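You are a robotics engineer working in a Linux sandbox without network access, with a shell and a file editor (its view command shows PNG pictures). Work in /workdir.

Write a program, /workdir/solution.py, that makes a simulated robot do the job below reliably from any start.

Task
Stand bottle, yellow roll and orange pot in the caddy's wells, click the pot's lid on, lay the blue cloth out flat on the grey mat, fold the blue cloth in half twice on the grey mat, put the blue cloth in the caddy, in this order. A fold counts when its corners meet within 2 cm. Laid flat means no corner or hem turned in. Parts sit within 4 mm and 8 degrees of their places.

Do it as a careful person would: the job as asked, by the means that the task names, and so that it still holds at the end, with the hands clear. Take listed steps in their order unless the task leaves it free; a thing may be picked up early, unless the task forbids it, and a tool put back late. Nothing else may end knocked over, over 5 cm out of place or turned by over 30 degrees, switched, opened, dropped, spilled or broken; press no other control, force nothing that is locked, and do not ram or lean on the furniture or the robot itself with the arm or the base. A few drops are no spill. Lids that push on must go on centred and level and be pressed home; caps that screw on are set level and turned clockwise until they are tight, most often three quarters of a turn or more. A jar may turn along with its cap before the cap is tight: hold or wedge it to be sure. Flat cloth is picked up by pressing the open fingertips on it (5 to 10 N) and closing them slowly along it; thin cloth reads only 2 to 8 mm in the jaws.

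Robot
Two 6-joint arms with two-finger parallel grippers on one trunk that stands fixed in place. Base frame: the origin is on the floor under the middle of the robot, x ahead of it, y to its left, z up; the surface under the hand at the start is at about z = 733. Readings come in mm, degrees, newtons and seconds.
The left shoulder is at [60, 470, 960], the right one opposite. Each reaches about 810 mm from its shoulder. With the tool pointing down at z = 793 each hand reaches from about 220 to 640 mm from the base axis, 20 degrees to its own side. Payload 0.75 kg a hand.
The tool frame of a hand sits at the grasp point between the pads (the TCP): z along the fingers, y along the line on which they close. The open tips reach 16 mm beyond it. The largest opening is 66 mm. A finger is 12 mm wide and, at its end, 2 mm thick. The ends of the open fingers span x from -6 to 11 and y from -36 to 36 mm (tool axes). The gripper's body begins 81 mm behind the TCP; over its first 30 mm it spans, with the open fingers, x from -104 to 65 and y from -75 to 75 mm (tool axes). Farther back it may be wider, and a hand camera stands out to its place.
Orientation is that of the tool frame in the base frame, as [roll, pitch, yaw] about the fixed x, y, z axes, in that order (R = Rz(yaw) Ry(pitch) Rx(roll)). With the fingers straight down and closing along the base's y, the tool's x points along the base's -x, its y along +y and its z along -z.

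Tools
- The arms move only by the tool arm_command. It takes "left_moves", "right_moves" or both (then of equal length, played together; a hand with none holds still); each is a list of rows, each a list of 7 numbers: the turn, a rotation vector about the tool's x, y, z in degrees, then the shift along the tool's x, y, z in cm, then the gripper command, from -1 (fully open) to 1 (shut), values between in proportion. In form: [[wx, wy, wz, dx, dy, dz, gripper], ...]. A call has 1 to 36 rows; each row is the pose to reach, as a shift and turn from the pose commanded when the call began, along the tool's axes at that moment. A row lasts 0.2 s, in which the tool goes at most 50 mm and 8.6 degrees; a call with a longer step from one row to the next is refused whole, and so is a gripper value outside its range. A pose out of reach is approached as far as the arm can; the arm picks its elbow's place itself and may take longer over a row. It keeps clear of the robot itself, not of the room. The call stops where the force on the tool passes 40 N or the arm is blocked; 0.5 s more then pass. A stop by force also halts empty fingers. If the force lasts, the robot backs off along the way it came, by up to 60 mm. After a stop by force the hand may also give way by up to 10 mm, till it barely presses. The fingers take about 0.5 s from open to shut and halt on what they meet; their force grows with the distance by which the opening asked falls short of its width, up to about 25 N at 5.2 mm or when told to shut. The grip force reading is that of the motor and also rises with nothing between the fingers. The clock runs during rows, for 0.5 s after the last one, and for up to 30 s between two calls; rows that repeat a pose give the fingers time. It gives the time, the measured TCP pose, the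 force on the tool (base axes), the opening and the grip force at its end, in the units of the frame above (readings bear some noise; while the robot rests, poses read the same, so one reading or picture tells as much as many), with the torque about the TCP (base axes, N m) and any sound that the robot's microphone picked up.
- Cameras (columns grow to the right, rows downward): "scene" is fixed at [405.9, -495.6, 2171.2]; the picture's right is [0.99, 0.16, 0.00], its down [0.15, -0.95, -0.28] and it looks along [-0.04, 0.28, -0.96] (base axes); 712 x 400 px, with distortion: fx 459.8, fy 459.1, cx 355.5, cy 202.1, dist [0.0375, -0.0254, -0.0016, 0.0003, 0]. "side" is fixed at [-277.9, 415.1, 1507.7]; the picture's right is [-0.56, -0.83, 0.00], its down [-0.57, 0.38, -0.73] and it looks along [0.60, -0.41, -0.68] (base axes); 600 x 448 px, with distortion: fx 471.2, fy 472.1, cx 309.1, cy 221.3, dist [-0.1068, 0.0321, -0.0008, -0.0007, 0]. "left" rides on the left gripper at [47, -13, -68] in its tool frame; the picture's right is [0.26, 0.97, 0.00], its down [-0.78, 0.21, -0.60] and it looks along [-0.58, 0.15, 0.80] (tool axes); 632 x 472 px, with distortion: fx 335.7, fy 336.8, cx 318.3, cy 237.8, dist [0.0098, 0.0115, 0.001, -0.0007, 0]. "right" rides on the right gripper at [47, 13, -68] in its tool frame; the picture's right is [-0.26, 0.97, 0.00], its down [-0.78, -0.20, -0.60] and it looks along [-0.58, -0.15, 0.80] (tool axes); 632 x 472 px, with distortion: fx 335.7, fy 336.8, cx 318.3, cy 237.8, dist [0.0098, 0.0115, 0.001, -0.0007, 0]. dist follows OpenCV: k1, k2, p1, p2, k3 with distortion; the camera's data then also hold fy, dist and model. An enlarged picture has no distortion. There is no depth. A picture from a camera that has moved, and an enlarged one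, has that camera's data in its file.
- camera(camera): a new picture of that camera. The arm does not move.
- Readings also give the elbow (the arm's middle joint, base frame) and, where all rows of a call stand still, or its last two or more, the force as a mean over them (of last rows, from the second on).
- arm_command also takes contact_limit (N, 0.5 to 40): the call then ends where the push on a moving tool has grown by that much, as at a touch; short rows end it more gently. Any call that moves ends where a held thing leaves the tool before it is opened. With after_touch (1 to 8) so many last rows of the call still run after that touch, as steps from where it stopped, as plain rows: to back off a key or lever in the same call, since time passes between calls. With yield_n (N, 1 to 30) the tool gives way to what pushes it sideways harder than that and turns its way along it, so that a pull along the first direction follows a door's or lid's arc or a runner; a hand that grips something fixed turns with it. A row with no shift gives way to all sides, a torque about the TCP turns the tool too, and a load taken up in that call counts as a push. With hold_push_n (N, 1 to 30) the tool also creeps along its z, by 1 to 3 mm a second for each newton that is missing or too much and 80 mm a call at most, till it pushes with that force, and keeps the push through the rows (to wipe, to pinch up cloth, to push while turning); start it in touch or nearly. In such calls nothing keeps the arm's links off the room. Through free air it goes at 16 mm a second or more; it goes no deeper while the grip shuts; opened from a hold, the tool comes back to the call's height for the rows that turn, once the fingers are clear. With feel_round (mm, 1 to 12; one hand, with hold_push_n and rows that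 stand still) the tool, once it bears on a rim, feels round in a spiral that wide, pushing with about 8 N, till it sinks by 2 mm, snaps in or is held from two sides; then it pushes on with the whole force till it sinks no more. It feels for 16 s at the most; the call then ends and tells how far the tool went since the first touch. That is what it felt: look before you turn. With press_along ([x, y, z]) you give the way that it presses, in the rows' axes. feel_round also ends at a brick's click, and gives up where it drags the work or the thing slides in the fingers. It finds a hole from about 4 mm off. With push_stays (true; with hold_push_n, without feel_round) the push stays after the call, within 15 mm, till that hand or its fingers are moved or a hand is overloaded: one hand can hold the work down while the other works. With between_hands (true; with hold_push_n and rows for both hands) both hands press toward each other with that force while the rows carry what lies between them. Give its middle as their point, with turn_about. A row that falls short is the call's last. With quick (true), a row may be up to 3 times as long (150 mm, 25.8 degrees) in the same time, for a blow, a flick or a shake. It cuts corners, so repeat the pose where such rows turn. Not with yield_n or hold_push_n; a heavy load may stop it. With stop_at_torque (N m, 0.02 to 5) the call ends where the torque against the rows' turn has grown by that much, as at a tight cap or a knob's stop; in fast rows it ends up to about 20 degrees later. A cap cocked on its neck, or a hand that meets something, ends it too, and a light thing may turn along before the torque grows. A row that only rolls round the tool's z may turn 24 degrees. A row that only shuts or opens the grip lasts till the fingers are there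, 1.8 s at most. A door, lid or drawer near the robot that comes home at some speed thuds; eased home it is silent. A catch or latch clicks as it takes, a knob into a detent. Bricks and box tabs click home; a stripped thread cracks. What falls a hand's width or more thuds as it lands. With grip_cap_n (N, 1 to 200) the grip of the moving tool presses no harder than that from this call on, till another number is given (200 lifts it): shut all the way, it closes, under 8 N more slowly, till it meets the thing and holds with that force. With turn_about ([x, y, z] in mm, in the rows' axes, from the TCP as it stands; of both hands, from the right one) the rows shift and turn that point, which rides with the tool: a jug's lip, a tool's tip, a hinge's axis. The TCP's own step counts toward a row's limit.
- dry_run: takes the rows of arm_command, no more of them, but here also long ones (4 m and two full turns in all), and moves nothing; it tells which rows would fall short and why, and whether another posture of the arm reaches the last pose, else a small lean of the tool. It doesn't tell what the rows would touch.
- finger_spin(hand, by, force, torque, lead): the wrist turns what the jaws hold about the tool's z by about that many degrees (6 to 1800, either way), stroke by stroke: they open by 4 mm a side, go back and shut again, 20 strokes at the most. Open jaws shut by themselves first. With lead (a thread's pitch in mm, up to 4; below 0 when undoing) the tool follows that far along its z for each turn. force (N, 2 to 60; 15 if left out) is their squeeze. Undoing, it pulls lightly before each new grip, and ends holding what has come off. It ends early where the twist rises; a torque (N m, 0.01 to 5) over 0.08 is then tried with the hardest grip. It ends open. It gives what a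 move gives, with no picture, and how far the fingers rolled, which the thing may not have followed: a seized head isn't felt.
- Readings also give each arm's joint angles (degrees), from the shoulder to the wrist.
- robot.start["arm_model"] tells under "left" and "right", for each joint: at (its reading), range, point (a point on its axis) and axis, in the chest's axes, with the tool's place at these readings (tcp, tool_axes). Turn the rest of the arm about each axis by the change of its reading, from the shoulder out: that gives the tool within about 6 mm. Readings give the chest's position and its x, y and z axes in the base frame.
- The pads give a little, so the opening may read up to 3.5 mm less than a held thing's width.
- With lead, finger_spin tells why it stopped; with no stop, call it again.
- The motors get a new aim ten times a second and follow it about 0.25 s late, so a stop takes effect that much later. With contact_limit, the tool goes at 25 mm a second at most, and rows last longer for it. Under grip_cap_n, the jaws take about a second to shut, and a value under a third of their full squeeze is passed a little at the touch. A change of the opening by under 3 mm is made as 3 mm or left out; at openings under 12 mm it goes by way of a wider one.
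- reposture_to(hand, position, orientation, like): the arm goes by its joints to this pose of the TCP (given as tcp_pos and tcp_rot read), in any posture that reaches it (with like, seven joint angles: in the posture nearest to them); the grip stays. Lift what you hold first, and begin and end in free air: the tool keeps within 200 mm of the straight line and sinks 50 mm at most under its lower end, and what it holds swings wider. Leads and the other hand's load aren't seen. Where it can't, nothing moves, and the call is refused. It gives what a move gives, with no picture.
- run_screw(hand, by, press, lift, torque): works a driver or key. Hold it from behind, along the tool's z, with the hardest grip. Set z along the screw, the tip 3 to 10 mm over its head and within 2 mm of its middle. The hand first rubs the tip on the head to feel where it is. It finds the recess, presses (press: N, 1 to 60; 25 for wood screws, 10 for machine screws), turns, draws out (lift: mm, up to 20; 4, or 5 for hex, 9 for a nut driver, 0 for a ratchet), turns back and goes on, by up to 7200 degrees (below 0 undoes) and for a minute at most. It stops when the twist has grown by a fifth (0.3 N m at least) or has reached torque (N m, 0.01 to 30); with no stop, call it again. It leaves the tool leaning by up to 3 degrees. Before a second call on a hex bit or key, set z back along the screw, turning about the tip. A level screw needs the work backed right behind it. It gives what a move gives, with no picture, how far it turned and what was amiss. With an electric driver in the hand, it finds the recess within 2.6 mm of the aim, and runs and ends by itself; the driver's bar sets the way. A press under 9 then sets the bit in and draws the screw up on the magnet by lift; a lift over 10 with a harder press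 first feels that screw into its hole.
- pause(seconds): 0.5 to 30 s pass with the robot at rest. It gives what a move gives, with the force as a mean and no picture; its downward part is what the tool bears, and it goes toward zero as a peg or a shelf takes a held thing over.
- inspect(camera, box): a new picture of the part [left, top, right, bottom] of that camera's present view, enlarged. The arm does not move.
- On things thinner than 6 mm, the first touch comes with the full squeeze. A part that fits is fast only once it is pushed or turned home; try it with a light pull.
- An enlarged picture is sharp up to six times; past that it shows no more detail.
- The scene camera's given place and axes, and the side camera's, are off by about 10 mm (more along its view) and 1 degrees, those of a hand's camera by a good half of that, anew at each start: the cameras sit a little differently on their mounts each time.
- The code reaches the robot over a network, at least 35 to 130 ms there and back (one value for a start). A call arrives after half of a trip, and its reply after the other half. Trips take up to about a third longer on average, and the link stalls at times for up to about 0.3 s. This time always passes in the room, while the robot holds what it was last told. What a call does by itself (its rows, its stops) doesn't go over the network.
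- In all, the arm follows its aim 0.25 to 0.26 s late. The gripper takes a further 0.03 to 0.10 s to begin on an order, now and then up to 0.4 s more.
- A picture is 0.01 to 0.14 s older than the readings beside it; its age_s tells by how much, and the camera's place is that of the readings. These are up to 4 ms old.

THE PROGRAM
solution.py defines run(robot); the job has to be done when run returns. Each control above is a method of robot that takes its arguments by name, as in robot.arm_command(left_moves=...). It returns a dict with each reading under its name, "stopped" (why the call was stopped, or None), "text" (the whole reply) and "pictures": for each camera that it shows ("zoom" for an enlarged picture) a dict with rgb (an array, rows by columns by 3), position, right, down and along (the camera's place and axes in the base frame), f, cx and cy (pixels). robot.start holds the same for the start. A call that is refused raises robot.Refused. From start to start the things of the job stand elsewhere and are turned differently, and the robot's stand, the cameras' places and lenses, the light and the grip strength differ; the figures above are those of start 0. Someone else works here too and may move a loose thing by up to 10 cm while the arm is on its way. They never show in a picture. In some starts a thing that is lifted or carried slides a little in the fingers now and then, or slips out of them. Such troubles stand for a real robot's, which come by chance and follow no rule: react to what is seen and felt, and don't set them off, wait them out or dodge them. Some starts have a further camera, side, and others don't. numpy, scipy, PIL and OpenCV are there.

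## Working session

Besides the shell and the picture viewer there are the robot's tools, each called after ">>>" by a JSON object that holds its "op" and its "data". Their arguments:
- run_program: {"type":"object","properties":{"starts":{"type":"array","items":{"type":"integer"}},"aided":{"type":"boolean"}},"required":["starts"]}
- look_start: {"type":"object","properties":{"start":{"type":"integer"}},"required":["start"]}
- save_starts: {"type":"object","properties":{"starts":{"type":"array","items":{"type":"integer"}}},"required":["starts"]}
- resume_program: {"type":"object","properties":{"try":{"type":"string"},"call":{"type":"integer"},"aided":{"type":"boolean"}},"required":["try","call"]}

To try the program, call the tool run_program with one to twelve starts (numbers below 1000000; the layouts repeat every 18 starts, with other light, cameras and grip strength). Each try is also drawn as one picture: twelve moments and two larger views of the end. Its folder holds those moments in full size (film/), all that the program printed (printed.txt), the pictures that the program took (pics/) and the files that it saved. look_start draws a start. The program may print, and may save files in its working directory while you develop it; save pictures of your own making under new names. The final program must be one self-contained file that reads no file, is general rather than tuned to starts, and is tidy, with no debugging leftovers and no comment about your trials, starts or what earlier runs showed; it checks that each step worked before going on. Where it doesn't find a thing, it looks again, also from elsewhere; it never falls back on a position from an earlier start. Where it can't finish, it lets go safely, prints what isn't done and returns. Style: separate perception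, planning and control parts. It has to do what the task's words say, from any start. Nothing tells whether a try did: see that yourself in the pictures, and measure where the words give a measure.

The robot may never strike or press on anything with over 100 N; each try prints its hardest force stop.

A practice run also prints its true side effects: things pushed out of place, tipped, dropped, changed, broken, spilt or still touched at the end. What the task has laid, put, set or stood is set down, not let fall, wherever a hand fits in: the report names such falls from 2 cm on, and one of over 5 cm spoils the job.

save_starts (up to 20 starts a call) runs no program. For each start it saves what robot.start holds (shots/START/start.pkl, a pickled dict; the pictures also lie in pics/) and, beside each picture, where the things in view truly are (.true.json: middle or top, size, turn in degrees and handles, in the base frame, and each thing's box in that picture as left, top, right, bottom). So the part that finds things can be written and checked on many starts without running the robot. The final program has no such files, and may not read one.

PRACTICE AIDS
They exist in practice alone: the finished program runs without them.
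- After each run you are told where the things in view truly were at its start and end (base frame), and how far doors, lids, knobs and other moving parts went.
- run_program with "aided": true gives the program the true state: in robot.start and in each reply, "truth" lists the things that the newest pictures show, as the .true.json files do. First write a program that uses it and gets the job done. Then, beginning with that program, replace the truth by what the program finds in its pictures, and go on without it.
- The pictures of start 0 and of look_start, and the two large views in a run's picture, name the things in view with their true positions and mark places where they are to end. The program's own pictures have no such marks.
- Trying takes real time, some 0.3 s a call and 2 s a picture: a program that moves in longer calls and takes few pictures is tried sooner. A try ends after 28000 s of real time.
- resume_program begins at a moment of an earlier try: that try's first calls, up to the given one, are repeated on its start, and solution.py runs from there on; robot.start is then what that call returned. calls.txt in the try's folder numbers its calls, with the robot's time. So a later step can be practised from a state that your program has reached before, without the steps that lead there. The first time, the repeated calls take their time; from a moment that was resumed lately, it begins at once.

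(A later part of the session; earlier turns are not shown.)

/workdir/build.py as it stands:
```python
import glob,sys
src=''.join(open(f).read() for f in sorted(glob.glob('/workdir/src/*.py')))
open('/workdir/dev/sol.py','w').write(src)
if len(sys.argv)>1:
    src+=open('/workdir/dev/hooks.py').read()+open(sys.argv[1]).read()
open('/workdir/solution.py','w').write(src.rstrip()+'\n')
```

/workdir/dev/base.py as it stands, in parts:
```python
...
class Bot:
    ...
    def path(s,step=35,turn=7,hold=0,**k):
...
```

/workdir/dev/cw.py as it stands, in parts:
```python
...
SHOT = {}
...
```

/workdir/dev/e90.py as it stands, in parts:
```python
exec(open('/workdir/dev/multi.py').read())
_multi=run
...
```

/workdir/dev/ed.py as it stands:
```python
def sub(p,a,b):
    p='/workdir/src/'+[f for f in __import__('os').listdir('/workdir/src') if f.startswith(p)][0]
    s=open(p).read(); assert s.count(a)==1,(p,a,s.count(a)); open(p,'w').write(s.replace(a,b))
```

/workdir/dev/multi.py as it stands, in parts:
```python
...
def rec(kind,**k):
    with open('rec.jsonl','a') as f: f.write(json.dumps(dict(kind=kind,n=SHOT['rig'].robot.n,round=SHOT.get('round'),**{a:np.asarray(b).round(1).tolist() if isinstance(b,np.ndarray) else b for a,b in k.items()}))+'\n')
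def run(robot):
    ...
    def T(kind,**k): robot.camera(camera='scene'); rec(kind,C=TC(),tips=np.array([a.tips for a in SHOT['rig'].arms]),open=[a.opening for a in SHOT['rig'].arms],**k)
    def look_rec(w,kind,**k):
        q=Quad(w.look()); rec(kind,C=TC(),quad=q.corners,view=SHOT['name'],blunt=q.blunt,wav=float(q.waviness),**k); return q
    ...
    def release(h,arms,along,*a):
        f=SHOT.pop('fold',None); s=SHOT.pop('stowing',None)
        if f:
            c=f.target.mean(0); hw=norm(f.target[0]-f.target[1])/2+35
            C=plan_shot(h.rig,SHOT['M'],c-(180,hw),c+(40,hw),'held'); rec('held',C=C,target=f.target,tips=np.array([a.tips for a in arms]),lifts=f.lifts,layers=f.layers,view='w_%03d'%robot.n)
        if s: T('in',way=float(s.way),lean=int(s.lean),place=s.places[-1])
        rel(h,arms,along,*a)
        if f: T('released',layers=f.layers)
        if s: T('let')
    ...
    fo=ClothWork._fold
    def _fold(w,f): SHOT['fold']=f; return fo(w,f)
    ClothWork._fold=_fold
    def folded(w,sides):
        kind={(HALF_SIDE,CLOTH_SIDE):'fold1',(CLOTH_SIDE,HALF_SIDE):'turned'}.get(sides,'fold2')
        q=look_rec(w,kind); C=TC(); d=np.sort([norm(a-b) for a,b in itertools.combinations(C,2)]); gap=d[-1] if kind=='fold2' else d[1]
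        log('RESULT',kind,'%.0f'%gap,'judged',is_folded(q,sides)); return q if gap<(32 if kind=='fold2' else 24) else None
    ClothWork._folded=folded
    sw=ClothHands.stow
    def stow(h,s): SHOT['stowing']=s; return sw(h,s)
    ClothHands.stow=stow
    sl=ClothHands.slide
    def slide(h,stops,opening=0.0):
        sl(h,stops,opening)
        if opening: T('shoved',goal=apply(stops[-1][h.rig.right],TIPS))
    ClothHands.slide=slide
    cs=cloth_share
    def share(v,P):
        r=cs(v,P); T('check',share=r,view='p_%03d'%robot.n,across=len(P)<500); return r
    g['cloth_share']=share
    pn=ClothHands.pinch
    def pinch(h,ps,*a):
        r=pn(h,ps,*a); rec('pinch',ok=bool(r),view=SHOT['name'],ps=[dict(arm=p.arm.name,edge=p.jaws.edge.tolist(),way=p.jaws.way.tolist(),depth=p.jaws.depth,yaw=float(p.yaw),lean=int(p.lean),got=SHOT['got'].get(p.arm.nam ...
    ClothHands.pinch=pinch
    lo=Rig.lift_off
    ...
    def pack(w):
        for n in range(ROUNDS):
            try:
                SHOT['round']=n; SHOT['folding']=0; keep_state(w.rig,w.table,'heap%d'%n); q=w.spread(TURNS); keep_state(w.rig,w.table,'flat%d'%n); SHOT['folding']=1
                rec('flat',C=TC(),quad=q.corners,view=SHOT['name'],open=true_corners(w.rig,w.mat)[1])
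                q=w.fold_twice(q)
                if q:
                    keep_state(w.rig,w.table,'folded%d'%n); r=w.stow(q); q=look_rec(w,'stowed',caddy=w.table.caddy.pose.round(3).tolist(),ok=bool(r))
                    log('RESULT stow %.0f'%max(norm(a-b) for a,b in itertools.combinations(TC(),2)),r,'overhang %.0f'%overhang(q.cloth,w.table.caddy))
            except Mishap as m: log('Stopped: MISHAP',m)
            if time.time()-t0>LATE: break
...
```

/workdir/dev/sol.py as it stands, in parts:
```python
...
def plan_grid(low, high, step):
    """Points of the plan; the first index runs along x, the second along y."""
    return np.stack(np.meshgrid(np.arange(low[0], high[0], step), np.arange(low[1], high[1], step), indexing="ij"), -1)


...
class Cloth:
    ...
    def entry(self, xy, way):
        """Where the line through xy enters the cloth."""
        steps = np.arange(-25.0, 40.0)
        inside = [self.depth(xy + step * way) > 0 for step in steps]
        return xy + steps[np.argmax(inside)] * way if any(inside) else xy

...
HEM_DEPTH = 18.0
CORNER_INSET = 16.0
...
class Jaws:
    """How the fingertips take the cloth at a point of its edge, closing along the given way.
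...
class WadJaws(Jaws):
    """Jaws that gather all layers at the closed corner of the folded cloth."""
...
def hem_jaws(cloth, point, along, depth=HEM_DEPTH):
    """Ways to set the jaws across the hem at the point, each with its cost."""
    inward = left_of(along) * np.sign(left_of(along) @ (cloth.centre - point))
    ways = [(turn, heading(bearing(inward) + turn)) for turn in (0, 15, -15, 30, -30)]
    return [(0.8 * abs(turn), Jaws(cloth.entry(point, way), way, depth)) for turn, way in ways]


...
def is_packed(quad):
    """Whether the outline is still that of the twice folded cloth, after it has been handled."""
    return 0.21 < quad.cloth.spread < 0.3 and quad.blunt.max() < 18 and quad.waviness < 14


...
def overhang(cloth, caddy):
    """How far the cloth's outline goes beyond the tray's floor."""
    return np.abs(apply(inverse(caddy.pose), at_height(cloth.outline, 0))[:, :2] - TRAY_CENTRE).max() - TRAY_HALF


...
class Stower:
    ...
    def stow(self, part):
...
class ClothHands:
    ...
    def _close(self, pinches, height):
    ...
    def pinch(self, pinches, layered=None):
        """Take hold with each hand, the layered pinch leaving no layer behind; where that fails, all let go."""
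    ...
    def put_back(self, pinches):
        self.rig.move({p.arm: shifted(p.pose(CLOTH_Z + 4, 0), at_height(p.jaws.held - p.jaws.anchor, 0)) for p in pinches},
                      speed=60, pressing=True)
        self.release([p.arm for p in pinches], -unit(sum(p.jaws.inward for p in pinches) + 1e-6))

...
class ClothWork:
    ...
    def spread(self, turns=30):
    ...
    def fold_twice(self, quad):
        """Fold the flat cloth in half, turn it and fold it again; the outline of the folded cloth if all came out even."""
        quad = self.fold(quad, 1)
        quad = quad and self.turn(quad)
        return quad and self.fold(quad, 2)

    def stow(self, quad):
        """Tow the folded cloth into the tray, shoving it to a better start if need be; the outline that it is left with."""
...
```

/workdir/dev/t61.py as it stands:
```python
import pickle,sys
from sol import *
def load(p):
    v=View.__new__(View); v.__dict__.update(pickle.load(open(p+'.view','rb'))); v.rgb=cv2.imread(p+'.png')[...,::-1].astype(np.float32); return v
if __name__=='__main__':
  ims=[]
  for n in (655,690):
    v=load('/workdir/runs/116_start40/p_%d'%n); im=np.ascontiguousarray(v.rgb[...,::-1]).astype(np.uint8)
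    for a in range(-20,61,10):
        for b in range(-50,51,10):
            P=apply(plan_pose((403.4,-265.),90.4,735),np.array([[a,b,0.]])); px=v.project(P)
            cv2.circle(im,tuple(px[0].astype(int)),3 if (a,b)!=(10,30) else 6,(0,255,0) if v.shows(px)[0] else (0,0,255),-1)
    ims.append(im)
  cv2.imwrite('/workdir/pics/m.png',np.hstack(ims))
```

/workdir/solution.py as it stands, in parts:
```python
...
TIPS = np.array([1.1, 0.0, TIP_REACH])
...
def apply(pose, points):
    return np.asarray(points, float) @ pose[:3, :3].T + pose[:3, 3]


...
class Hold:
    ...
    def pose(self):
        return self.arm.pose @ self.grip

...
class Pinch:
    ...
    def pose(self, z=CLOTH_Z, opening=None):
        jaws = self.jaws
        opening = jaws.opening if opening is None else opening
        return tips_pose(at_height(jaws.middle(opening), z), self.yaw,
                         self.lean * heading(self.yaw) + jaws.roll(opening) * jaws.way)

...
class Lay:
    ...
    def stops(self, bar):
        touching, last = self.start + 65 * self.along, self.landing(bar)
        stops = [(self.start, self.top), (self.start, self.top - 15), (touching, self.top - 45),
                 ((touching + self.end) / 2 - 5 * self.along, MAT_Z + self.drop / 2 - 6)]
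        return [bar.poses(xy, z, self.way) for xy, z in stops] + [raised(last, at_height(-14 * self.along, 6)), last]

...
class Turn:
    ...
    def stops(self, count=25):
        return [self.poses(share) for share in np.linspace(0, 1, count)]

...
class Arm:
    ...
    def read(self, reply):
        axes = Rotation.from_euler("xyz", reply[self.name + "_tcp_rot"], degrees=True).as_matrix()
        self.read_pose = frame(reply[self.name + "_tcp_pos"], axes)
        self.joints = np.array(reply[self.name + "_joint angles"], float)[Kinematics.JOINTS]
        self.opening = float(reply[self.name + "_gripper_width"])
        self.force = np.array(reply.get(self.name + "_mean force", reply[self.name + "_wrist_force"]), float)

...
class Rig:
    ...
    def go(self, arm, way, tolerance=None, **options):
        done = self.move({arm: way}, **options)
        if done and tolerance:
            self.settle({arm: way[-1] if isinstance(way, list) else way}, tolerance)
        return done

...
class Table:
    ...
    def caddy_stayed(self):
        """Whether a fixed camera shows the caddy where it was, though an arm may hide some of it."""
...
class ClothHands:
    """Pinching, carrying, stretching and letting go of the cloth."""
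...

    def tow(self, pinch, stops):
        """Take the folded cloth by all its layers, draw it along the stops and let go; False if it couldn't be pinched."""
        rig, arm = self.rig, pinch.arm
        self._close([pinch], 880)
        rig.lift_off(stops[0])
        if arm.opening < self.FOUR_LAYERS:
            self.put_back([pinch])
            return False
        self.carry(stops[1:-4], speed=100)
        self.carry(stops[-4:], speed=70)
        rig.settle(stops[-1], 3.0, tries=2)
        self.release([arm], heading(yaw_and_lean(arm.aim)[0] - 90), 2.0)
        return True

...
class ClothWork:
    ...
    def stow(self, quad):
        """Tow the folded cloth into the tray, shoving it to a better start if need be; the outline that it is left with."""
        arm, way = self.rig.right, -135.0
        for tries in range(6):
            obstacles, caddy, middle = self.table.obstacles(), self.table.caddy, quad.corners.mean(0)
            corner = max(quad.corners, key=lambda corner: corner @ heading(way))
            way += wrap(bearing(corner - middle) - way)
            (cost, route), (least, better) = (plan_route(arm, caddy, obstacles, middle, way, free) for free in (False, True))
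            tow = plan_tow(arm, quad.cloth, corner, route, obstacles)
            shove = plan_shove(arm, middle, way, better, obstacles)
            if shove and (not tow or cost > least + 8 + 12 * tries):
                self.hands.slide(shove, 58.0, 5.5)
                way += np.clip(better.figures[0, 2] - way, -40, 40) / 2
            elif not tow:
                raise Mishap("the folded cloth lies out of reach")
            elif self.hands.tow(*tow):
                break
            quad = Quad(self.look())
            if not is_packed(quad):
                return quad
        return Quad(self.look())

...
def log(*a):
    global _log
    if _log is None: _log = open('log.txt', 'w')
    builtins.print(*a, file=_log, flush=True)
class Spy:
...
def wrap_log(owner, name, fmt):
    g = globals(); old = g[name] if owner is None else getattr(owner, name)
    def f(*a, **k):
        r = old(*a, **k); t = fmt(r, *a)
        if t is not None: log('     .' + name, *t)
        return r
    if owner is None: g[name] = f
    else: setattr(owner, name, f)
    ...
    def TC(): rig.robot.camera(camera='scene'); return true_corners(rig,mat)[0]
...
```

```bash
cd /workdir && cp -r src src_bak11 && cat > /tmp/ed1.py <<'EOF'
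import sys; sys.path.insert(0,'/workdir/dev')
from ed import sub
sub('45','''    THICKNESS = 2.3
    DRAWN_BACK = 22.0
    SWEPT = ((-12, -22), (6, 22))

    def __init__(self, edge, way, depth):
        self.edge, self.way, self.inward, self.depth = edge, way, way, depth
''','''    def __init__(self, edge, way, depth, thickness=2.3):
        self.edge, self.way, self.inward, self.depth, self.thickness = edge, way, way, depth, thickness
''')
sub('45','math.atan2(self.THICKNESS, opening + 2)','math.atan2(self.thickness, opening + 2)')
sub('45','plan_grid(*self.SWEPT, 1.0)','plan_grid((-12, -22), (6, 22), 1.0)')
sub('45','''    DRAWN_BACK = 32.0
    SWEPT = ((15, -38), (33, -18))

''','')
sub('45','''    THICKNESS = 4.35

    def roll''','''    def __init__(self, edge, way):
        super().__init__(edge, way, 30.0, 4.35)

    def roll''')
sub('45','WadJaws(cloth.entry(corner, inward), inward, 30.0)','WadJaws(cloth.entry(corner, inward), inward)')
sub('45','self.jaws.DRAWN_BACK * self.jaws.inward','22 * self.jaws.inward')
sub('45','''def hem_jaws(cloth, point, along, depth=HEM_DEPTH):''','''def hem_jaws(cloth, point, along, depth=HEM_DEPTH, thickness=2.3):''')
sub('45','Jaws(cloth.entry(point, way), way, depth))','Jaws(cloth.entry(point, way), way, depth, thickness))')
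sub('45','''2: ((132, 118), (90, 99), (53, 66), (28, 35), (14, 11))}''','''2: ((135, 118), (94, 99), (58, 66), (34, 35), (20, 11))}''')
sub('45','INSIDE = 2.0','INSIDE = 6.5')
sub('45','''            jaws = hem_jaws(self.quad.cloth, corner + CORNER_INSET * inward, inward)
''','''            figures = (HEM_DEPTH + 3, 4.0) if second and end == 0 else ()
            jaws = hem_jaws(self.quad.cloth, corner + CORNER_INSET * inward, inward, *figures)
''')
sub('80','''        for again in range(4):
            if again:
                self.put_back([pinch])
                self._close([pinch], 0)
''','''        for thickness in (None, 5.5, 2.3, 7.0):
            if thickness:
                self.put_back([pinch])
                pinch.jaws.thickness = thickness
                self._close([pinch], 0)
''')
sub('80','''                quad = self.fold_twice(self.spread())
                if quad and self.stow(quad):
                    return
''','''                quad = self.fold_twice(self.spread())
                quad = quad and self.stow(quad)
                if quad and is_packed(quad) and overhang(quad.cloth, self.table.caddy) < 12:
                    return
''')
EOF
python3 /tmp/ed1.py && grep -n "THICKNESS\|DRAWN_BACK\|SWEPT" src/*; cat dev/rec.py; cat dev/a13.py; cat last.sh
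```

```text
import json,glob,sys,numpy as np,itertools
sys.path.insert(0,'/workdir/dev')
from sol import *
np.set_printoptions(precision=0,suppress=True,linewidth=220)
def rounds(run):
    for d in sorted(glob.glob('/workdir/runs/%s_start*'%run),key=lambda d:int(d.split('start')[1])):
        R={}
        for l in open(d+'/rec.jsonl'):
            r=json.loads(l); r={k:np.array(v) if isinstance(v,list) else v for k,v in r.items()}; R.setdefault(r['round'],{}).setdefault(r['kind'],[]).append(r)
        for k,v in R.items(): yield d,d.split('start')[1]+'.%s'%k,v
gap=lambda C:max(norm(a-b) for a,b in itertools.combinations(C,2))
I=lambda x:str(np.round(x).astype(int).tolist()).replace(' ','')
from rec import *
from t61 import load
tiles=[]; kind=sys.argv[2]; names=sys.argv[3:]
for d,n,R in rounds(sys.argv[1]):
    if kind not in R or (names and n not in names): continue
    f=R[kind][0]; v=load(d+'/v_'+f['view']); c=f['quad'].mean(0); lo,hi=c-100,c+100; s=.6
    P=plan_grid(lo,hi,s); px=v.project(at_height(P,738)).astype(np.float32)
    im=np.ascontiguousarray(cv2.remap(v.rgb,px[...,0],px[...,1],cv2.INTER_CUBIC)[::-1,::-1,::-1]).clip(0,255); im=(255*(im/255)**.8).astype(np.uint8)[:333,:333].copy()
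    for q in f['C']:
        z=q[2]; q=v.on_plane(v.project(q),738); cv2.circle(im,(int((hi[1]-q[1])/s),int((hi[0]-q[0])/s)),2,(0,0,255) if z<743 else (0,255,255),-1)
    cv2.putText(im,'%s g%.0f'%(n,gap(f['C'])),(5,325),0,.6,(0,0,255),2); tiles.append(im)
k=5; tiles+=[np.zeros_like(tiles[0])]*(-len(tiles)%k)
cv2.imwrite('/workdir/pics/m.png',np.vstack([np.hstack(tiles[i:i+k]) for i in range(0,len(tiles),k)]))
d=$(ls -d /workdir/runs/* | tail -1); echo $d; cut -c1-${W:-220} $d/log.txt | tail -${N:-70}; tail -5 $d/printed.txt | cut -c1-300
f=$(ls $d/${1:-a}*.png 2>/dev/null); [ -n "$f" ] && python3 /workdir/montage.py /workdir/pics/m.png ${2:-3} ${3:-500} $f
```

```bash
cd /workdir && cat > /tmp/ed2.py <<'EOF'
import sys; sys.path.insert(0,'/workdir/dev')
from ed import sub
sub('80','''    def tow(self, pinch, stops):
        """Take the folded cloth by all its layers, draw it along the stops and let go; False if it couldn't be pinched."""
''','''    def tow(self, pinch, stops, may_go):
        """Take the folded cloth by all its layers, draw it along the stops and let go; False if it was put back."""
''')
sub('80','if arm.opening < self.FOUR_LAYERS:','if arm.opening < self.FOUR_LAYERS or not may_go():')
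sub('80','elif self.hands.tow(*tow):','elif self.hands.tow(*tow, lambda: tries > 2 or self.table.caddy_stayed()):')
s=open('/workdir/dev/multi.py').read()
a=s.index("    sw=ClothHands.stow"); b=s.index("    cs=cloth_share")
s=s[:a]+'''    tw=ClothHands.tow
    def tow(h,p,stops,go):
        T('pretow',view=SHOT['name']); SHOT['stowing']=1
        def may():
            r=go(); T('wad',stayed=bool(r)); return r
        r=tw(h,p,stops,may); SHOT.pop('stowing',None); log('TOW',r,'lean',p.lean,'got',SHOT['got']); return r
    ClothHands.tow=tow
    wrap_log(None,'plan_route',lambda r,*a:('%.0f'%r[0],r[1].figures[0,:3].round()))
    sl=ClothHands.slide
    def slide(h,stops,opening,press):
        sl(h,stops,opening,press)
        if opening: T('shoved',goal=apply(stops[-1][h.rig.right],TIPS))
    ClothHands.slide=slide
'''+s[b:]
s=s.replace("if s: T('in',way=float(s.way),lean=int(s.lean),place=s.places[-1])","if s: T('in')")
s=s.replace("r=w.stow(q); q=look_rec(w,'stowed',caddy=w.table.caddy.pose.round(3).tolist(),ok=bool(r))","q=w.stow(q); r=is_packed(q); rec('stowed',C=TC(),quad=q.corners,view=SHOT['name'],blunt=q.blunt,wav=float(q.waviness),caddy=w.table.caddy.pose.round(3).tolist(),ok=bool(r))")
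s=s.replace("gap<(32 if kind=='fold2' else 24)","gap<(36 if kind=='fold2' else 26)")
open('/workdir/dev/multi.py','w').write(s)
EOF
python3 /tmp/ed2.py && python3 build.py dev/multi.py && python3 -c "
import ast;ast.parse(open('/workdir/solution.py').read())" && sed -n 20,50p dev/multi.py
```

```text
    wrap_log(None,'find_corner',lambda r,v,*a:save_view(v,'c_%03d'%robot.n))
    wrap_log(ClothWork,'_follow',lambda r,w,f,bar:(robot.n,r.tolist(),f.lifts))
    rel=ClothHands.release
    def release(h,arms,along,*a):
        f=SHOT.pop('fold',None); s=SHOT.pop('stowing',None)
        if f:
            c=f.target.mean(0); hw=norm(f.target[0]-f.target[1])/2+35
            C=plan_shot(h.rig,SHOT['M'],c-(180,hw),c+(40,hw),'held'); rec('held',C=C,target=f.target,tips=np.array([a.tips for a in arms]),lifts=f.lifts,layers=f.layers,view='w_%03d'%robot.n)
        if s: T('in')
        rel(h,arms,along,*a)
        if f: T('released',layers=f.layers)
        if s: T('let')
    ClothHands.release=release
    fo=ClothWork._fold
    def _fold(w,f): SHOT['fold']=f; return fo(w,f)
    ClothWork._fold=_fold
    def folded(w,sides):
        kind={(HALF_SIDE,CLOTH_SIDE):'fold1',(CLOTH_SIDE,HALF_SIDE):'turned'}.get(sides,'fold2')
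        q=look_rec(w,kind); C=TC(); d=np.sort([norm(a-b) for a,b in itertools.combinations(C,2)]); gap=d[-1] if kind=='fold2' else d[1]
        log('RESULT',kind,'%.0f'%gap,'judged',is_folded(q,sides)); return q if gap<(36 if kind=='fold2' else 26) else None
    ClothWork._folded=folded
    tw=ClothHands.tow
    def tow(h,p,stops,go):
        T('pretow',view=SHOT['name']); SHOT['stowing']=1
        def may():
            r=go(); T('wad',stayed=bool(r)); return r
        r=tw(h,p,stops,may); SHOT.pop('stowing',None); log('TOW',r,'lean',p.lean,'got',SHOT['got']); return r
    ClothHands.tow=tow
    wrap_log(None,'plan_route',lambda r,*a:('%.0f'%r[0],r[1].figures[0,:3].round()))
    sl=ClothHands.slide
    def slide(h,stops,opening,press):
```

>>> {"op": "run_program", "data": {"starts": [90,91,92,93,95,96,97,98,99,101,104,105], "aided": true}}

```text
start 90: the program ran to its end; ended at 1707 s after 1153 calls; force stops 1, the hardest at 40 N; side effects: none; picture: runs/124_start90/film.png
truly, at the start (base frame, mm): caddy middle [440.0, -356.0, 745.0], turned -39.0 degrees; small cleaner bottle middle [367.0, 453.0, 782.0], turned 39.0 degrees; bag roll middle [440.0, 281.0, 772.0], turned -80.0 degrees; shard pot middle [304.0, 262.0, 760.0], turned 79.0 degrees; shard pot lid middle [317.0, 370.0, 743.0], turned 5.0 degrees; blue cloth middle [590.0, 281.0, 747.0], its own corners [[586.0, 360.0, 731.0], [590.0, 276.0, 731.0], [605.0, 131.0, 734.0], [511.0, 255.0, 731.0]], 25% lying open; grey mat top [425.0, 29.0, 733.0], turned -90.0 degrees; caddy top [418.0, -383.0, 734.0], turned -39.0 degrees
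truly, at the end (base frame, mm): caddy middle [440.0, -356.0, 745.0], turned -38.0 degrees; small cleaner bottle middle [443.0, -236.0, 786.0], turned -77.0 degrees; bag roll middle [561.0, -326.0, 776.0], turned 21.0 degrees; shard pot middle [505.0, -283.0, 764.0], turned -140.0 degrees; shard pot lid middle [505.0, -283.0, 801.0], turned -159.0 degrees; blue cloth middle [357.0, 290.0, 739.0], its own corners [[402.0, 139.0, 762.0], [392.0, 397.0, 751.0], [454.0, 280.0, 740.0], [395.0, 408.0, 739.0]], 31% lying open; grey mat top [425.0, 29.0, 733.0], turned -90.0 degrees; caddy top [418.0, -384.0, 734.0], turned -38.0 degrees; blue tablet carton middle [218.0, -555.0, 738.0], turned 3.0 degrees
truly, parts that move: white order box left lid wing turns from 90 (shut) to 0 (open) degrees: 0 at the start, 0 to 0 on the way, 0 at the end; white order box left back ear turns from 90 (shut) to 0 (open) degrees: 0 at the start, 0 to 0 on the way, 0 at the end; white order box lid flap turns from 90 (shut) to 0 (open) degrees: 0 at the start, 0 to 0 on the way, 0 at the end; white order box left side turns from 90 (shut) to 0 (open) degrees: 0 at the start, 0 to 0 on the way, 0 at the end; white order box lid turns from 90 (shut) to 0 (open) degrees: -0 at the start, -0 to -0 on the way, -0 at the end; white order box back wall turns from 90 (shut) to 0 (open) degrees: -0 at the start, -0 to -0 on the way, -0 at the end

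start 91: the program ran to its end; ended at 1699 s after 1147 calls; force stops 0; side effects: none; picture: runs/124_start91/film.png
truly, at the start (base frame, mm): caddy middle [465.0, -335.0, 745.0], turned 50.0 degrees; small cleaner bottle middle [307.0, 428.0, 782.0], turned 63.0 degrees; bag roll middle [372.0, 295.0, 772.0], turned 105.0 degrees; shard pot middle [396.0, 381.0, 760.0], turned -47.0 degrees; shard pot lid middle [486.0, 285.0, 743.0], turned 111.0 degrees; blue cloth middle [630.0, 315.0, 751.0], its own corners [[656.0, 418.0, 731.0], [650.0, 329.0, 731.0], [580.0, 196.0, 734.0], [552.0, 329.0, 731.0]], 26% lying open; grey mat top [475.0, 29.0, 733.0], turned -90.0 degrees; caddy top [491.0, -358.0, 734.0], turned 50.0 degrees
truly, at the end (base frame, mm): caddy middle [467.0, -333.0, 745.0], turned 49.0 degrees; small cleaner bottle middle [346.0, -322.0, 786.0], turned 83.0 degrees; bag roll middle [444.0, -211.0, 776.0], turned -20.0 degrees; shard pot middle [397.0, -264.0, 764.0], turned -151.0 degrees; shard pot lid middle [397.0, -264.0, 801.0], turned 33.0 degrees; blue cloth middle [455.0, 48.0, 735.0], its own corners [[302.0, 190.0, 734.0], [345.0, -68.0, 734.0], [602.0, -94.0, 739.0], [594.0, 191.0, 743.0]], 96% lying open; grey mat top [475.0, 29.0, 733.0], turned -90.0 degrees; caddy top [493.0, -356.0, 734.0], turned 49.0 degrees
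truly, parts that move: white order box left back ear turns from 90 (shut) to 0 (open) degrees: 0 at the start, 0 to 0 on the way, 0 at the end; white order box left lid wing turns from 90 (shut) to 0 (open) degrees: 0 at the start, 0 to 0 on the way, 0 at the end; white order box left side turns from 90 (shut) to 0 (open) degrees: 0 at the start, 0 to 0 on the way, 0 at the end; white order box lid flap turns from 90 (shut) to 0 (open) degrees: 0 at the start, 0 to 0 on the way, 0 at the end; white order box lid turns from 90 (shut) to 0 (open) degrees: -0 at the start, -0 to -0 on the way, -0 at the end; white order box back wall turns from 90 (shut) to 0 (open) degrees: -0 at the start, -0 to -0 on the way, -0 at the end

start 92: the program ran to its end; ended at 990 s after 700 calls; force stops 0; side effects: none; picture: runs/124_start92/film.png
truly, at the start (base frame, mm): caddy middle [476.0, -285.0, 745.0], turned 93.0 degrees; small cleaner bottle middle [351.0, 305.0, 782.0], turned 11.0 degrees; bag roll middle [495.0, 275.0, 772.0], turned 150.0 degrees; shard pot middle [299.0, 460.0, 760.0], turned 9.0 degrees; shard pot lid middle [477.0, 379.0, 743.0], turned 96.0 degrees; blue cloth middle [643.0, 373.0, 747.0], its own corners [[682.0, 446.0, 731.0], [636.0, 381.0, 731.0], [554.0, 298.0, 731.0], [687.0, 349.0, 731.0]], 20% lying open; grey mat top [475.0, 29.0, 733.0], turned -90.0 degrees; caddy top [511.0, -283.0, 734.0], turned 93.0 degrees
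truly, at the end (base frame, mm): caddy middle [476.0, -285.0, 745.0], turned 93.0 degrees; small cleaner bottle middle [381.0, -362.0, 786.0], turned 52.0 degrees; bag roll middle [373.0, -214.0, 776.0], turned 96.0 degrees; shard pot middle [378.0, -285.0, 764.0], turned -49.0 degrees; shard pot lid middle [378.0, -285.0, 801.0], turned 91.0 degrees; blue cloth middle [393.0, 229.0, 746.0], its own corners [[400.0, 224.0, 734.0], [323.0, 58.0, 734.0], [386.0, 243.0, 733.0], [388.0, 395.0, 732.0]], 37% lying open; grey mat top [475.0, 29.0, 733.0], turned -90.0 degrees; caddy top [511.0, -284.0, 734.0], turned 93.0 degrees; blue tablet carton middle [268.0, -555.0, 738.0], turned 3.0 degrees
truly, parts that move: white order box left back ear turns from 90 (shut) to 0 (open) degrees: 0 at the start, 0 to 0 on the way, 0 at the end; white order box left lid wing turns from 90 (shut) to 0 (open) degrees: 0 at the start, 0 to 0 on the way, 0 at the end; white order box left side turns from 90 (shut) to 0 (open) degrees: 0 at the start, 0 to 0 on the way, 0 at the end; white order box left front ear turns from 90 (shut) to 0 (open) degrees: -0 at the start, -0 to -0 on the way, -0 at the end

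start 93: the program ran to its end; ended at 1285 s after 917 calls; force stops 0; side effects: none; picture: runs/124_start93/film.png
truly, at the start (base frame, mm): caddy middle [462.0, -341.0, 745.0], turned -133.0 degrees; small cleaner bottle middle [471.0, 261.0, 782.0], turned -78.0 degrees; bag roll middle [298.0, 237.0, 772.0], turned 122.0 degrees; shard pot middle [369.0, 391.0, 760.0], turned -113.0 degrees; shard pot lid middle [316.0, 305.0, 743.0], turned 77.0 degrees; blue cloth middle [629.0, 347.0, 747.0], its own corners [[653.0, 430.0, 731.0], [608.0, 376.0, 731.0], [589.0, 213.0, 734.0], [548.0, 328.0, 731.0]], 23% lying open; grey mat top [475.0, 29.0, 733.0], turned -90.0 degrees; caddy top [437.0, -317.0, 734.0], turned -133.0 degrees
truly, at the end (base frame, mm): caddy middle [462.0, -342.0, 745.0], turned -133.0 degrees; small cleaner bottle middle [582.0, -357.0, 786.0], turned 42.0 degrees; bag roll middle [481.0, -465.0, 776.0], turned -172.0 degrees; shard pot middle [529.0, -413.0, 764.0], turned -72.0 degrees; shard pot lid middle [529.0, -413.0, 801.0], turned 175.0 degrees; blue cloth middle [452.0, 44.0, 735.0], its own corners [[311.0, -109.0, 734.0], [345.0, 140.0, 737.0], [592.0, 195.0, 736.0], [599.0, -87.0, 745.0]], 97% lying open; grey mat top [475.0, 29.0, 733.0], turned -90.0 degrees; caddy top [436.0, -318.0, 734.0], turned -133.0 degrees; green tablet carton middle [128.0, -555.0, 738.0], turned -2.0 degrees; blue tablet carton middle [268.0, -555.0, 738.0], turned 3.0 degrees
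truly, parts that move: white order box left back ear turns from 90 (shut) to 0 (open) degrees: 0 at the start, 0 to 0 on the way, 0 at the end; white order box left side turns from 90 (shut) to 0 (open) degrees: 0 at the start, 0 to 0 on the way, 0 at the end; white order box left front ear turns from 90 (shut) to 0 (open) degrees: -0 at the start, -0 to -0 on the way, -0 at the end

start 95: the program ran to its end; ended at 1539 s after 1074 calls; force stops 0; side effects: none; picture: runs/124_start95/film.png
truly, at the start (base frame, mm): caddy middle [443.0, -340.0, 745.0], turned -152.0 degrees; small cleaner bottle middle [368.0, 323.0, 782.0], turned 13.0 degrees; bag roll middle [274.0, 260.0, 772.0], turned -113.0 degrees; shard pot middle [481.0, 295.0, 760.0], turned 32.0 degrees; shard pot lid middle [417.0, 432.0, 743.0], turned 141.0 degrees; blue cloth middle [602.0, 363.0, 748.0], its own corners [[628.0, 449.0, 731.0], [596.0, 362.0, 731.0], [563.0, 220.0, 731.0], [532.0, 391.0, 733.0]], 24% lying open; grey mat top [475.0, 29.0, 733.0], turned -90.0 degrees; caddy top [426.0, -309.0, 734.0], turned -152.0 degrees
truly, at the end (base frame, mm): caddy middle [444.0, -340.0, 745.0], turned -152.0 degrees; small cleaner bottle middle [553.0, -394.0, 786.0], turned 138.0 degrees; bag roll middle [422.0, -462.0, 776.0], turned -64.0 degrees; shard pot middle [486.0, -429.0, 764.0], turned 50.0 degrees; shard pot lid middle [486.0, -429.0, 801.0], turned -131.0 degrees; blue cloth middle [417.0, -307.0, 740.0], its own corners [[439.0, -211.0, 740.0], [436.0, -216.0, 747.0], [420.0, -206.0, 739.0], [436.0, -212.0, 738.0]], 26% lying open; grey mat top [475.0, 29.0, 733.0], turned -90.0 degrees; caddy top [427.0, -309.0, 734.0], turned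 -152.0 degrees; blue tablet carton middle [268.0, -555.0, 738.0], turned 3.0 degrees
truly, parts that move: white order box left lid wing turns from 90 (shut) to 0 (open) degrees: 0 at the start, 0 to 0 on the way, 0 at the end; white order box left back ear turns from 90 (shut) to 0 (open) degrees: 0 at the start, 0 to 0 on the way, 0 at the end; white order box lid flap turns from 90 (shut) to 0 (open) degrees: 0 at the start, 0 to 0 on the way, 0 at the end; white order box lid turns from 90 (shut) to 0 (open) degrees: -0 at the start, -0 to -0 on the way, -0 at the end; white order box left side turns from 90 (shut) to 0 (open) degrees: 0 at the start, 0 to 0 on the way, 0 at the end; white order box left front ear turns from 90 (shut) to 0 (open) degrees: -0 at the start, -0 to -0 on the way, -0 at the end; white order box back wall turns from 90 (shut) to 0 (open) degrees: -0 at the start, -0 to -0 on the way, -0 at the end

start 96: the program ran to its end; ended at 1487 s after 976 calls; force stops 1, the hardest at 58 N; side effects: none; picture: runs/124_start96/film.png
truly, at the start (base frame, mm): caddy middle [488.0, -302.0, 745.0], turned 7.0 degrees; small cleaner bottle middle [295.0, 445.0, 782.0], turned 167.0 degrees; bag roll middle [469.0, 248.0, 772.0], turned -91.0 degrees; shard pot middle [319.0, 368.0, 760.0], turned -128.0 degrees; shard pot lid middle [351.0, 276.0, 743.0], turned 54.0 degrees; blue cloth middle [628.0, 352.0, 748.0], its own corners [[654.0, 429.0, 731.0], [614.0, 365.0, 731.0], [560.0, 223.0, 731.0], [575.0, 405.0, 733.0]], 27% lying open; grey mat top [475.0, 29.0, 733.0], turned -90.0 degrees; caddy top [492.0, -336.0, 734.0], turned 7.0 degrees
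truly, at the end (base frame, mm): caddy middle [497.0, -300.0, 745.0], turned 8.0 degrees; small cleaner bottle middle [413.0, -212.0, 786.0], turned 159.0 degrees; bag roll middle [560.0, -193.0, 776.0], turned 93.0 degrees; shard pot middle [489.0, -203.0, 764.0], turned 18.0 degrees; shard pot lid middle [489.0, -203.0, 801.0], turned -83.0 degrees; blue cloth middle [514.0, -344.0, 742.0], its own corners [[463.0, -405.0, 736.0], [459.0, -395.0, 736.0], [424.0, -415.0, 742.0], [450.0, -409.0, 737.0]], 29% lying open; grey mat top [475.0, 29.0, 733.0], turned -90.0 degrees; caddy top [502.0, -335.0, 734.0], turned 8.0 degrees; blue tablet carton middle [268.0, -555.0, 738.0], turned 3.0 degrees
truly, parts that move: white order box left lid wing turns from 90 (shut) to 0 (open) degrees: 0 at the start, 0 to 0 on the way, 0 at the end; white order box left back ear turns from 90 (shut) to 0 (open) degrees: 0 at the start, 0 to 0 on the way, 0 at the end; white order box left side turns from 90 (shut) to 0 (open) degrees: 0 at the start, 0 to 0 on the way, 0 at the end; white order box lid flap turns from 90 (shut) to 0 (open) degrees: 0 at the start, 0 to 0 on the way, 0 at the end; white order box lid turns from 90 (shut) to 0 (open) degrees: -0 at the start, -0 to -0 on the way, -0 at the end; white order box back wall turns from 90 (shut) to 0 (open) degrees: -0 at the start, -0 to -0 on the way, -0 at the end; white order box left front ear turns from 90 (shut) to 0 (open) degrees: -0 at the start, -0 to -0 on the way, -0 at the end

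start 97: the program ran to its end; ended at 1713 s after 1148 calls; force stops 0; side effects: none; picture: runs/124_start97/film.png
truly, at the start (base frame, mm): caddy middle [450.0, -379.0, 745.0], turned 107.0 degrees; small cleaner bottle middle [422.0, 279.0, 782.0], turned -87.0 degrees; bag roll middle [489.0, 310.0, 772.0], turned -141.0 degrees; shard pot middle [323.0, 382.0, 760.0], turned -32.0 degrees; shard pot lid middle [498.0, 399.0, 743.0], turned -86.0 degrees; blue cloth middle [613.0, 394.0, 746.0], its own corners [[612.0, 476.0, 731.0], [639.0, 412.0, 731.0], [619.0, 249.0, 731.0], [534.0, 389.0, 731.0]], 25% lying open; grey mat top [475.0, 29.0, 733.0], turned -90.0 degrees; caddy top [483.0, -369.0, 734.0], turned 107.0 degrees
truly, at the end (base frame, mm): caddy middle [450.0, -380.0, 745.0], turned 107.0 degrees; small cleaner bottle middle [377.0, -476.0, 786.0], turned -30.0 degrees; bag roll middle [333.0, -334.0, 776.0], turned 176.0 degrees; shard pot middle [355.0, -401.0, 764.0], turned -69.0 degrees; shard pot lid middle [355.0, -401.0, 801.0], turned -70.0 degrees; blue cloth middle [441.0, 4.0, 736.0], its own corners [[581.0, 84.0, 735.0], [305.0, 60.0, 736.0], [295.0, 51.0, 735.0], [581.0, 85.0, 734.0]], 49% lying open; grey mat top [475.0, 29.0, 733.0], turned -90.0 degrees; caddy top [483.0, -369.0, 734.0], turned 107.0 degrees; green tablet carton middle [128.0, -555.0, 738.0], turned -2.0 degrees; blue tablet carton middle [268.0, -555.0, 738.0], turned 3.0 degrees
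truly, parts that move: white order box left back ear turns from 90 (shut) to 0 (open) degrees: 0 at the start, 0 to 0 on the way, 0 at the end; white order box left side turns from 90 (shut) to 0 (open) degrees: 0 at the start, 0 to 0 on the way, 0 at the end; white order box left lid wing turns from 90 (shut) to 0 (open) degrees: 0 at the start, 0 to 0 on the way, 0 at the end; white order box left front ear turns from 90 (shut) to 0 (open) degrees: -0 at the start, -0 to -0 on the way, -0 at the end; white order box back wall turns from 90 (shut) to 0 (open) degrees: -0 at the start, -0 to -0 on the way, -0 at the end; white order box lid turns from 90 (shut) to 0 (open) degrees: -0 at the start, -0 to -0 on the way, -0 at the end; white order box lid flap turns from 90 (shut) to 0 (open) degrees: 0 at the start, 0 to 0 on the way, 0 at the end

start 98: the program ran to its end; ended at 1979 s after 1242 calls; force stops 0; side effects: none; picture: runs/124_start98/film.png
truly, at the start (base frame, mm): caddy middle [515.0, -335.0, 745.0], turned 37.0 degrees; small cleaner bottle middle [411.0, 319.0, 782.0], turned 70.0 degrees; bag roll middle [332.0, 289.0, 772.0], turned -10.0 degrees; shard pot middle [301.0, 433.0, 760.0], turned -74.0 degrees; shard pot lid middle [457.0, 411.0, 743.0], turned -1.0 degrees; blue cloth middle [657.0, 312.0, 744.0], its own corners [[666.0, 401.0, 731.0], [626.0, 334.0, 731.0], [616.0, 170.0, 734.0], [688.0, 308.0, 752.0]], 21% lying open; grey mat top [475.0, 29.0, 733.0], turned -90.0 degrees; caddy top [537.0, -363.0, 734.0], turned 37.0 degrees
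truly, at the end (base frame, mm): caddy middle [539.0, -321.0, 745.0], turned 41.0 degrees; small cleaner bottle middle [421.0, -292.0, 786.0], turned 59.0 degrees; bag roll middle [534.0, -196.0, 776.0], turned -139.0 degrees; shard pot middle [480.0, -243.0, 764.0], turned 144.0 degrees; shard pot lid middle [480.0, -243.0, 801.0], turned -90.0 degrees; blue cloth middle [568.0, -345.0, 741.0], its own corners [[493.0, -398.0, 742.0], [482.0, -392.0, 742.0], [481.0, -391.0, 741.0], [487.0, -403.0, 741.0]], 25% lying open; grey mat top [475.0, 29.0, 733.0], turned -90.0 degrees; caddy top [562.0, -347.0, 734.0], turned 41.0 degrees; blue tablet carton middle [268.0, -555.0, 738.0], turned 3.0 degrees
truly, parts that move: white order box left lid wing turns from 90 (shut) to 0 (open) degrees: 0 at the start, 0 to 0 on the way, 0 at the end; white order box left back ear turns from 90 (shut) to 0 (open) degrees: 0 at the start, 0 to 0 on the way, 0 at the end; white order box left side turns from 90 (shut) to 0 (open) degrees: 0 at the start, 0 to 0 on the way, 0 at the end; white order box lid flap turns from 90 (shut) to 0 (open) degrees: 0 at the start, 0 to 0 on the way, 0 at the end; white order box lid turns from 90 (shut) to 0 (open) degrees: -0 at the start, -0 to -0 on the way, -0 at the end; white order box back wall turns from 90 (shut) to 0 (open) degrees: -0 at the start, -0 to -0 on the way, -0 at the end; white order box left front ear turns from 90 (shut) to 0 (open) degrees: -0 at the start, -0 to -0 on the way, -0 at the end

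start 99: the program ran to its end; ended at 1621 s after 1101 calls; force stops 0; side effects: none; picture: runs/124_start99/film.png
truly, at the start (base frame, mm): caddy middle [385.0, -305.0, 745.0], turned -6.0 degrees; small cleaner bottle middle [314.0, 317.0, 782.0], turned -67.0 degrees; bag roll middle [297.0, 413.0, 772.0], turned 147.0 degrees; shard pot middle [380.0, 427.0, 760.0], turned 14.0 degrees; shard pot lid middle [409.0, 301.0, 743.0], turned 12.0 degrees; blue cloth middle [613.0, 333.0, 749.0], its own corners [[615.0, 435.0, 731.0], [637.0, 342.0, 731.0], [573.0, 189.0, 734.0], [699.0, 318.0, 760.0]], 29% lying open; grey mat top [475.0, 29.0, 733.0], turned -90.0 degrees; caddy top [382.0, -340.0, 734.0], turned -6.0 degrees
truly, at the end (base frame, mm): caddy middle [385.0, -303.0, 745.0], turned -7.0 degrees; small cleaner bottle middle [328.0, -196.0, 786.0], turned -110.0 degrees; bag roll middle [474.0, -215.0, 776.0], turned -67.0 degrees; shard pot middle [404.0, -206.0, 764.0], turned 179.0 degrees; shard pot lid middle [404.0, -206.0, 801.0], turned -114.0 degrees; blue cloth middle [392.0, -16.0, 738.0], its own corners [[464.0, 49.0, 738.0], [357.0, -58.0, 737.0], [479.0, 43.0, 734.0], [472.0, 46.0, 735.0]], 27% lying open; grey mat top [475.0, 29.0, 733.0], turned -90.0 degrees; caddy top [381.0, -337.0, 734.0], turned -7.0 degrees; blue tablet carton middle [268.0, -555.0, 738.0], turned 3.0 degrees
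truly, parts that move: white order box left lid wing turns from 90 (shut) to 0 (open) degrees: 0 at the start, 0 to 0 on the way, 0 at the end; white order box left back ear turns from 90 (shut) to 0 (open) degrees: 0 at the start, 0 to 0 on the way, 0 at the end; white order box left side turns from 90 (shut) to 0 (open) degrees: 0 at the start, 0 to 0 on the way, 0 at the end; white order box lid flap turns from 90 (shut) to 0 (open) degrees: 0 at the start, 0 to 0 on the way, 0 at the end; white order box lid turns from 90 (shut) to 0 (open) degrees: -0 at the start, -0 to -0 on the way, -0 at the end; white order box back wall turns from 90 (shut) to 0 (open) degrees: -0 at the start, -0 to -0 on the way, -0 at the end; white order box left front ear turns from 90 (shut) to 0 (open) degrees: -0 at the start, -0 to -0 on the way, -0 at the end

start 101: the program ran to its end; ended at 2000 s after 1309 calls; force stops 0; side effects: none; picture: runs/124_start101/film.png
truly, at the start (base frame, mm): caddy middle [456.0, -301.0, 745.0], turned -69.0 degrees; small cleaner bottle middle [308.0, 293.0, 782.0], turned 23.0 degrees; bag roll middle [374.0, 262.0, 772.0], turned -48.0 degrees; shard pot middle [438.0, 352.0, 760.0], turned -113.0 degrees; shard pot lid middle [332.0, 413.0, 743.0], turned 70.0 degrees; blue cloth middle [600.0, 350.0, 747.0], its own corners [[641.0, 426.0, 731.0], [631.0, 338.0, 731.0], [511.0, 241.0, 731.0], [695.0, 286.0, 731.0]], 26% lying open; grey mat top [475.0, 29.0, 733.0], turned -90.0 degrees; caddy top [423.0, -313.0, 734.0], turned -69.0 degrees
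truly, at the end (base frame, mm): caddy middle [457.0, -303.0, 745.0], turned -70.0 degrees; small cleaner bottle middle [524.0, -203.0, 786.0], turned -140.0 degrees; bag roll middle [575.0, -340.0, 776.0], turned 62.0 degrees; shard pot middle [550.0, -274.0, 764.0], turned -12.0 degrees; shard pot lid middle [550.0, -274.0, 801.0], turned -156.0 degrees; blue cloth middle [428.0, -328.0, 740.0], its own corners [[337.0, -294.0, 750.0], [336.0, -282.0, 739.0], [345.0, -277.0, 742.0], [343.0, -286.0, 741.0]], 26% lying open; grey mat top [475.0, 29.0, 733.0], turned -90.0 degrees; caddy top [424.0, -315.0, 734.0], turned -70.0 degrees; green tablet carton middle [128.0, -555.0, 738.0], turned -2.0 degrees; blue tablet carton middle [268.0, -555.0, 738.0], turned 3.0 degrees
truly, parts that move: white order box left lid wing turns from 90 (shut) to 0 (open) degrees: 0 at the start, 0 to 0 on the way, 0 at the end; white order box left back ear turns from 90 (shut) to 0 (open) degrees: 0 at the start, 0 to 0 on the way, 0 at the end; white order box left side turns from 90 (shut) to 0 (open) degrees: 0 at the start, 0 to 0 on the way, 0 at the end; white order box lid flap turns from 90 (shut) to 0 (open) degrees: 0 at the start, 0 to 0 on the way, 0 at the end; white order box lid turns from 90 (shut) to 0 (open) degrees: -0 at the start, -0 to -0 on the way, -0 at the end

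start 104: the program ran to its end; ended at 1372 s after 972 calls; force stops 0; side effects: none; picture: runs/124_start104/film.png
truly, at the start (base frame, mm): caddy middle [502.0, -391.0, 745.0], turned 112.0 degrees; small cleaner bottle middle [355.0, 399.0, 782.0], turned -153.0 degrees; bag roll middle [497.0, 407.0, 772.0], turned 64.0 degrees; shard pot middle [370.0, 284.0, 760.0], turned -77.0 degrees; shard pot lid middle [461.0, 327.0, 743.0], turned 178.0 degrees; blue cloth middle [643.0, 355.0, 749.0], its own corners [[686.0, 414.0, 731.0], [633.0, 357.0, 731.0], [536.0, 268.0, 731.0], [578.0, 378.0, 731.0]], 21% lying open; grey mat top [475.0, 29.0, 733.0], turned -90.0 degrees; caddy top [535.0, -377.0, 734.0], turned 112.0 degrees
truly, at the end (base frame, mm): caddy middle [503.0, -391.0, 745.0], turned 113.0 degrees; small cleaner bottle middle [439.0, -494.0, 786.0], turned -101.0 degrees; bag roll middle [382.0, -357.0, 776.0], turned 23.0 degrees; shard pot middle [410.0, -423.0, 764.0], turned -116.0 degrees; shard pot lid middle [410.0, -423.0, 801.0], turned -173.0 degrees; blue cloth middle [467.0, 35.0, 736.0], its own corners [[594.0, 191.0, 748.0], [354.0, 135.0, 734.0], [341.0, -127.0, 739.0], [617.0, -81.0, 745.0]], 94% lying open; grey mat top [475.0, 29.0, 733.0], turned -90.0 degrees; caddy top [535.0, -377.0, 734.0], turned 113.0 degrees
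truly, parts that move: white order box left back ear turns from 90 (shut) to 0 (open) degrees: 0 at the start, 0 to 0 on the way, 0 at the end; white order box left lid wing turns from 90 (shut) to 0 (open) degrees: 0 at the start, 0 to 0 on the way, 0 at the end; white order box left side turns from 90 (shut) to 0 (open) degrees: 0 at the start, 0 to 0 on the way, 0 at the end; white order box back wall turns from 90 (shut) to 0 (open) degrees: -0 at the start, -0 to -0 on the way, -0 at the end; white order box lid turns from 90 (shut) to 0 (open) degrees: -0 at the start, -0 to -0 on the way, -0 at the end; white order box lid flap turns from 90 (shut) to 0 (open) degrees: 0 at the start, 0 to 0 on the way, 0 at the end

start 105: the program ran to its end; ended at 1387 s after 963 calls; force stops 0; side effects: none; picture: runs/124_start105/film.png
truly, at the start (base frame, mm): caddy middle [454.0, -316.0, 745.0], turned 87.0 degrees; small cleaner bottle middle [465.0, 293.0, 782.0], turned -159.0 degrees; bag roll middle [428.0, 400.0, 772.0], turned 109.0 degrees; shard pot middle [322.0, 249.0, 760.0], turned 179.0 degrees; shard pot lid middle [305.0, 368.0, 743.0], turned -161.0 degrees; blue cloth middle [629.0, 306.0, 749.0], its own corners [[659.0, 394.0, 731.0], [663.0, 305.0, 731.0], [549.0, 184.0, 734.0], [699.0, 301.0, 727.0]], 27% lying open; grey mat top [475.0, 29.0, 733.0], turned -90.0 degrees; caddy top [489.0, -318.0, 734.0], turned 87.0 degrees
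truly, at the end (base frame, mm): caddy middle [453.0, -315.0, 745.0], turned 87.0 degrees; small cleaner bottle middle [352.0, -380.0, 786.0], turned -121.0 degrees; bag roll middle [359.0, -232.0, 776.0], turned 45.0 degrees; shard pot middle [356.0, -303.0, 764.0], turned 116.0 degrees; shard pot lid middle [356.0, -303.0, 801.0], turned 175.0 degrees; blue cloth middle [476.0, -317.0, 739.0], its own corners [[539.0, -245.0, 743.0], [542.0, -247.0, 743.0], [538.0, -240.0, 739.0], [526.0, -232.0, 746.0]], 26% lying open; grey mat top [475.0, 29.0, 733.0], turned -90.0 degrees; caddy top [488.0, -317.0, 734.0], turned 87.0 degrees; blue tablet carton middle [268.0, -555.0, 738.0], turned 3.0 degrees
truly, parts that move: white order box left back ear turns from 90 (shut) to 0 (open) degrees: 0 at the start, 0 to 0 on the way, 0 at the end; white order box left side turns from 90 (shut) to 0 (open) degrees: 0 at the start, 0 to 0 on the way, 0 at the end; white order box left lid wing turns from 90 (shut) to 0 (open) degrees: 0 at the start, 0 to 0 on the way, 0 at the end; white order box back wall turns from 90 (shut) to 0 (open) degrees: -0 at the start, -0 to -0 on the way, -0 at the end; white order box lid turns from 90 (shut) to 0 (open) degrees: -0 at the start, -0 to -0 on the way, -0 at the end; white order box lid flap turns from 90 (shut) to 0 (open) degrees: 0 at the start, 0 to 0 on the way, 0 at the end
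```

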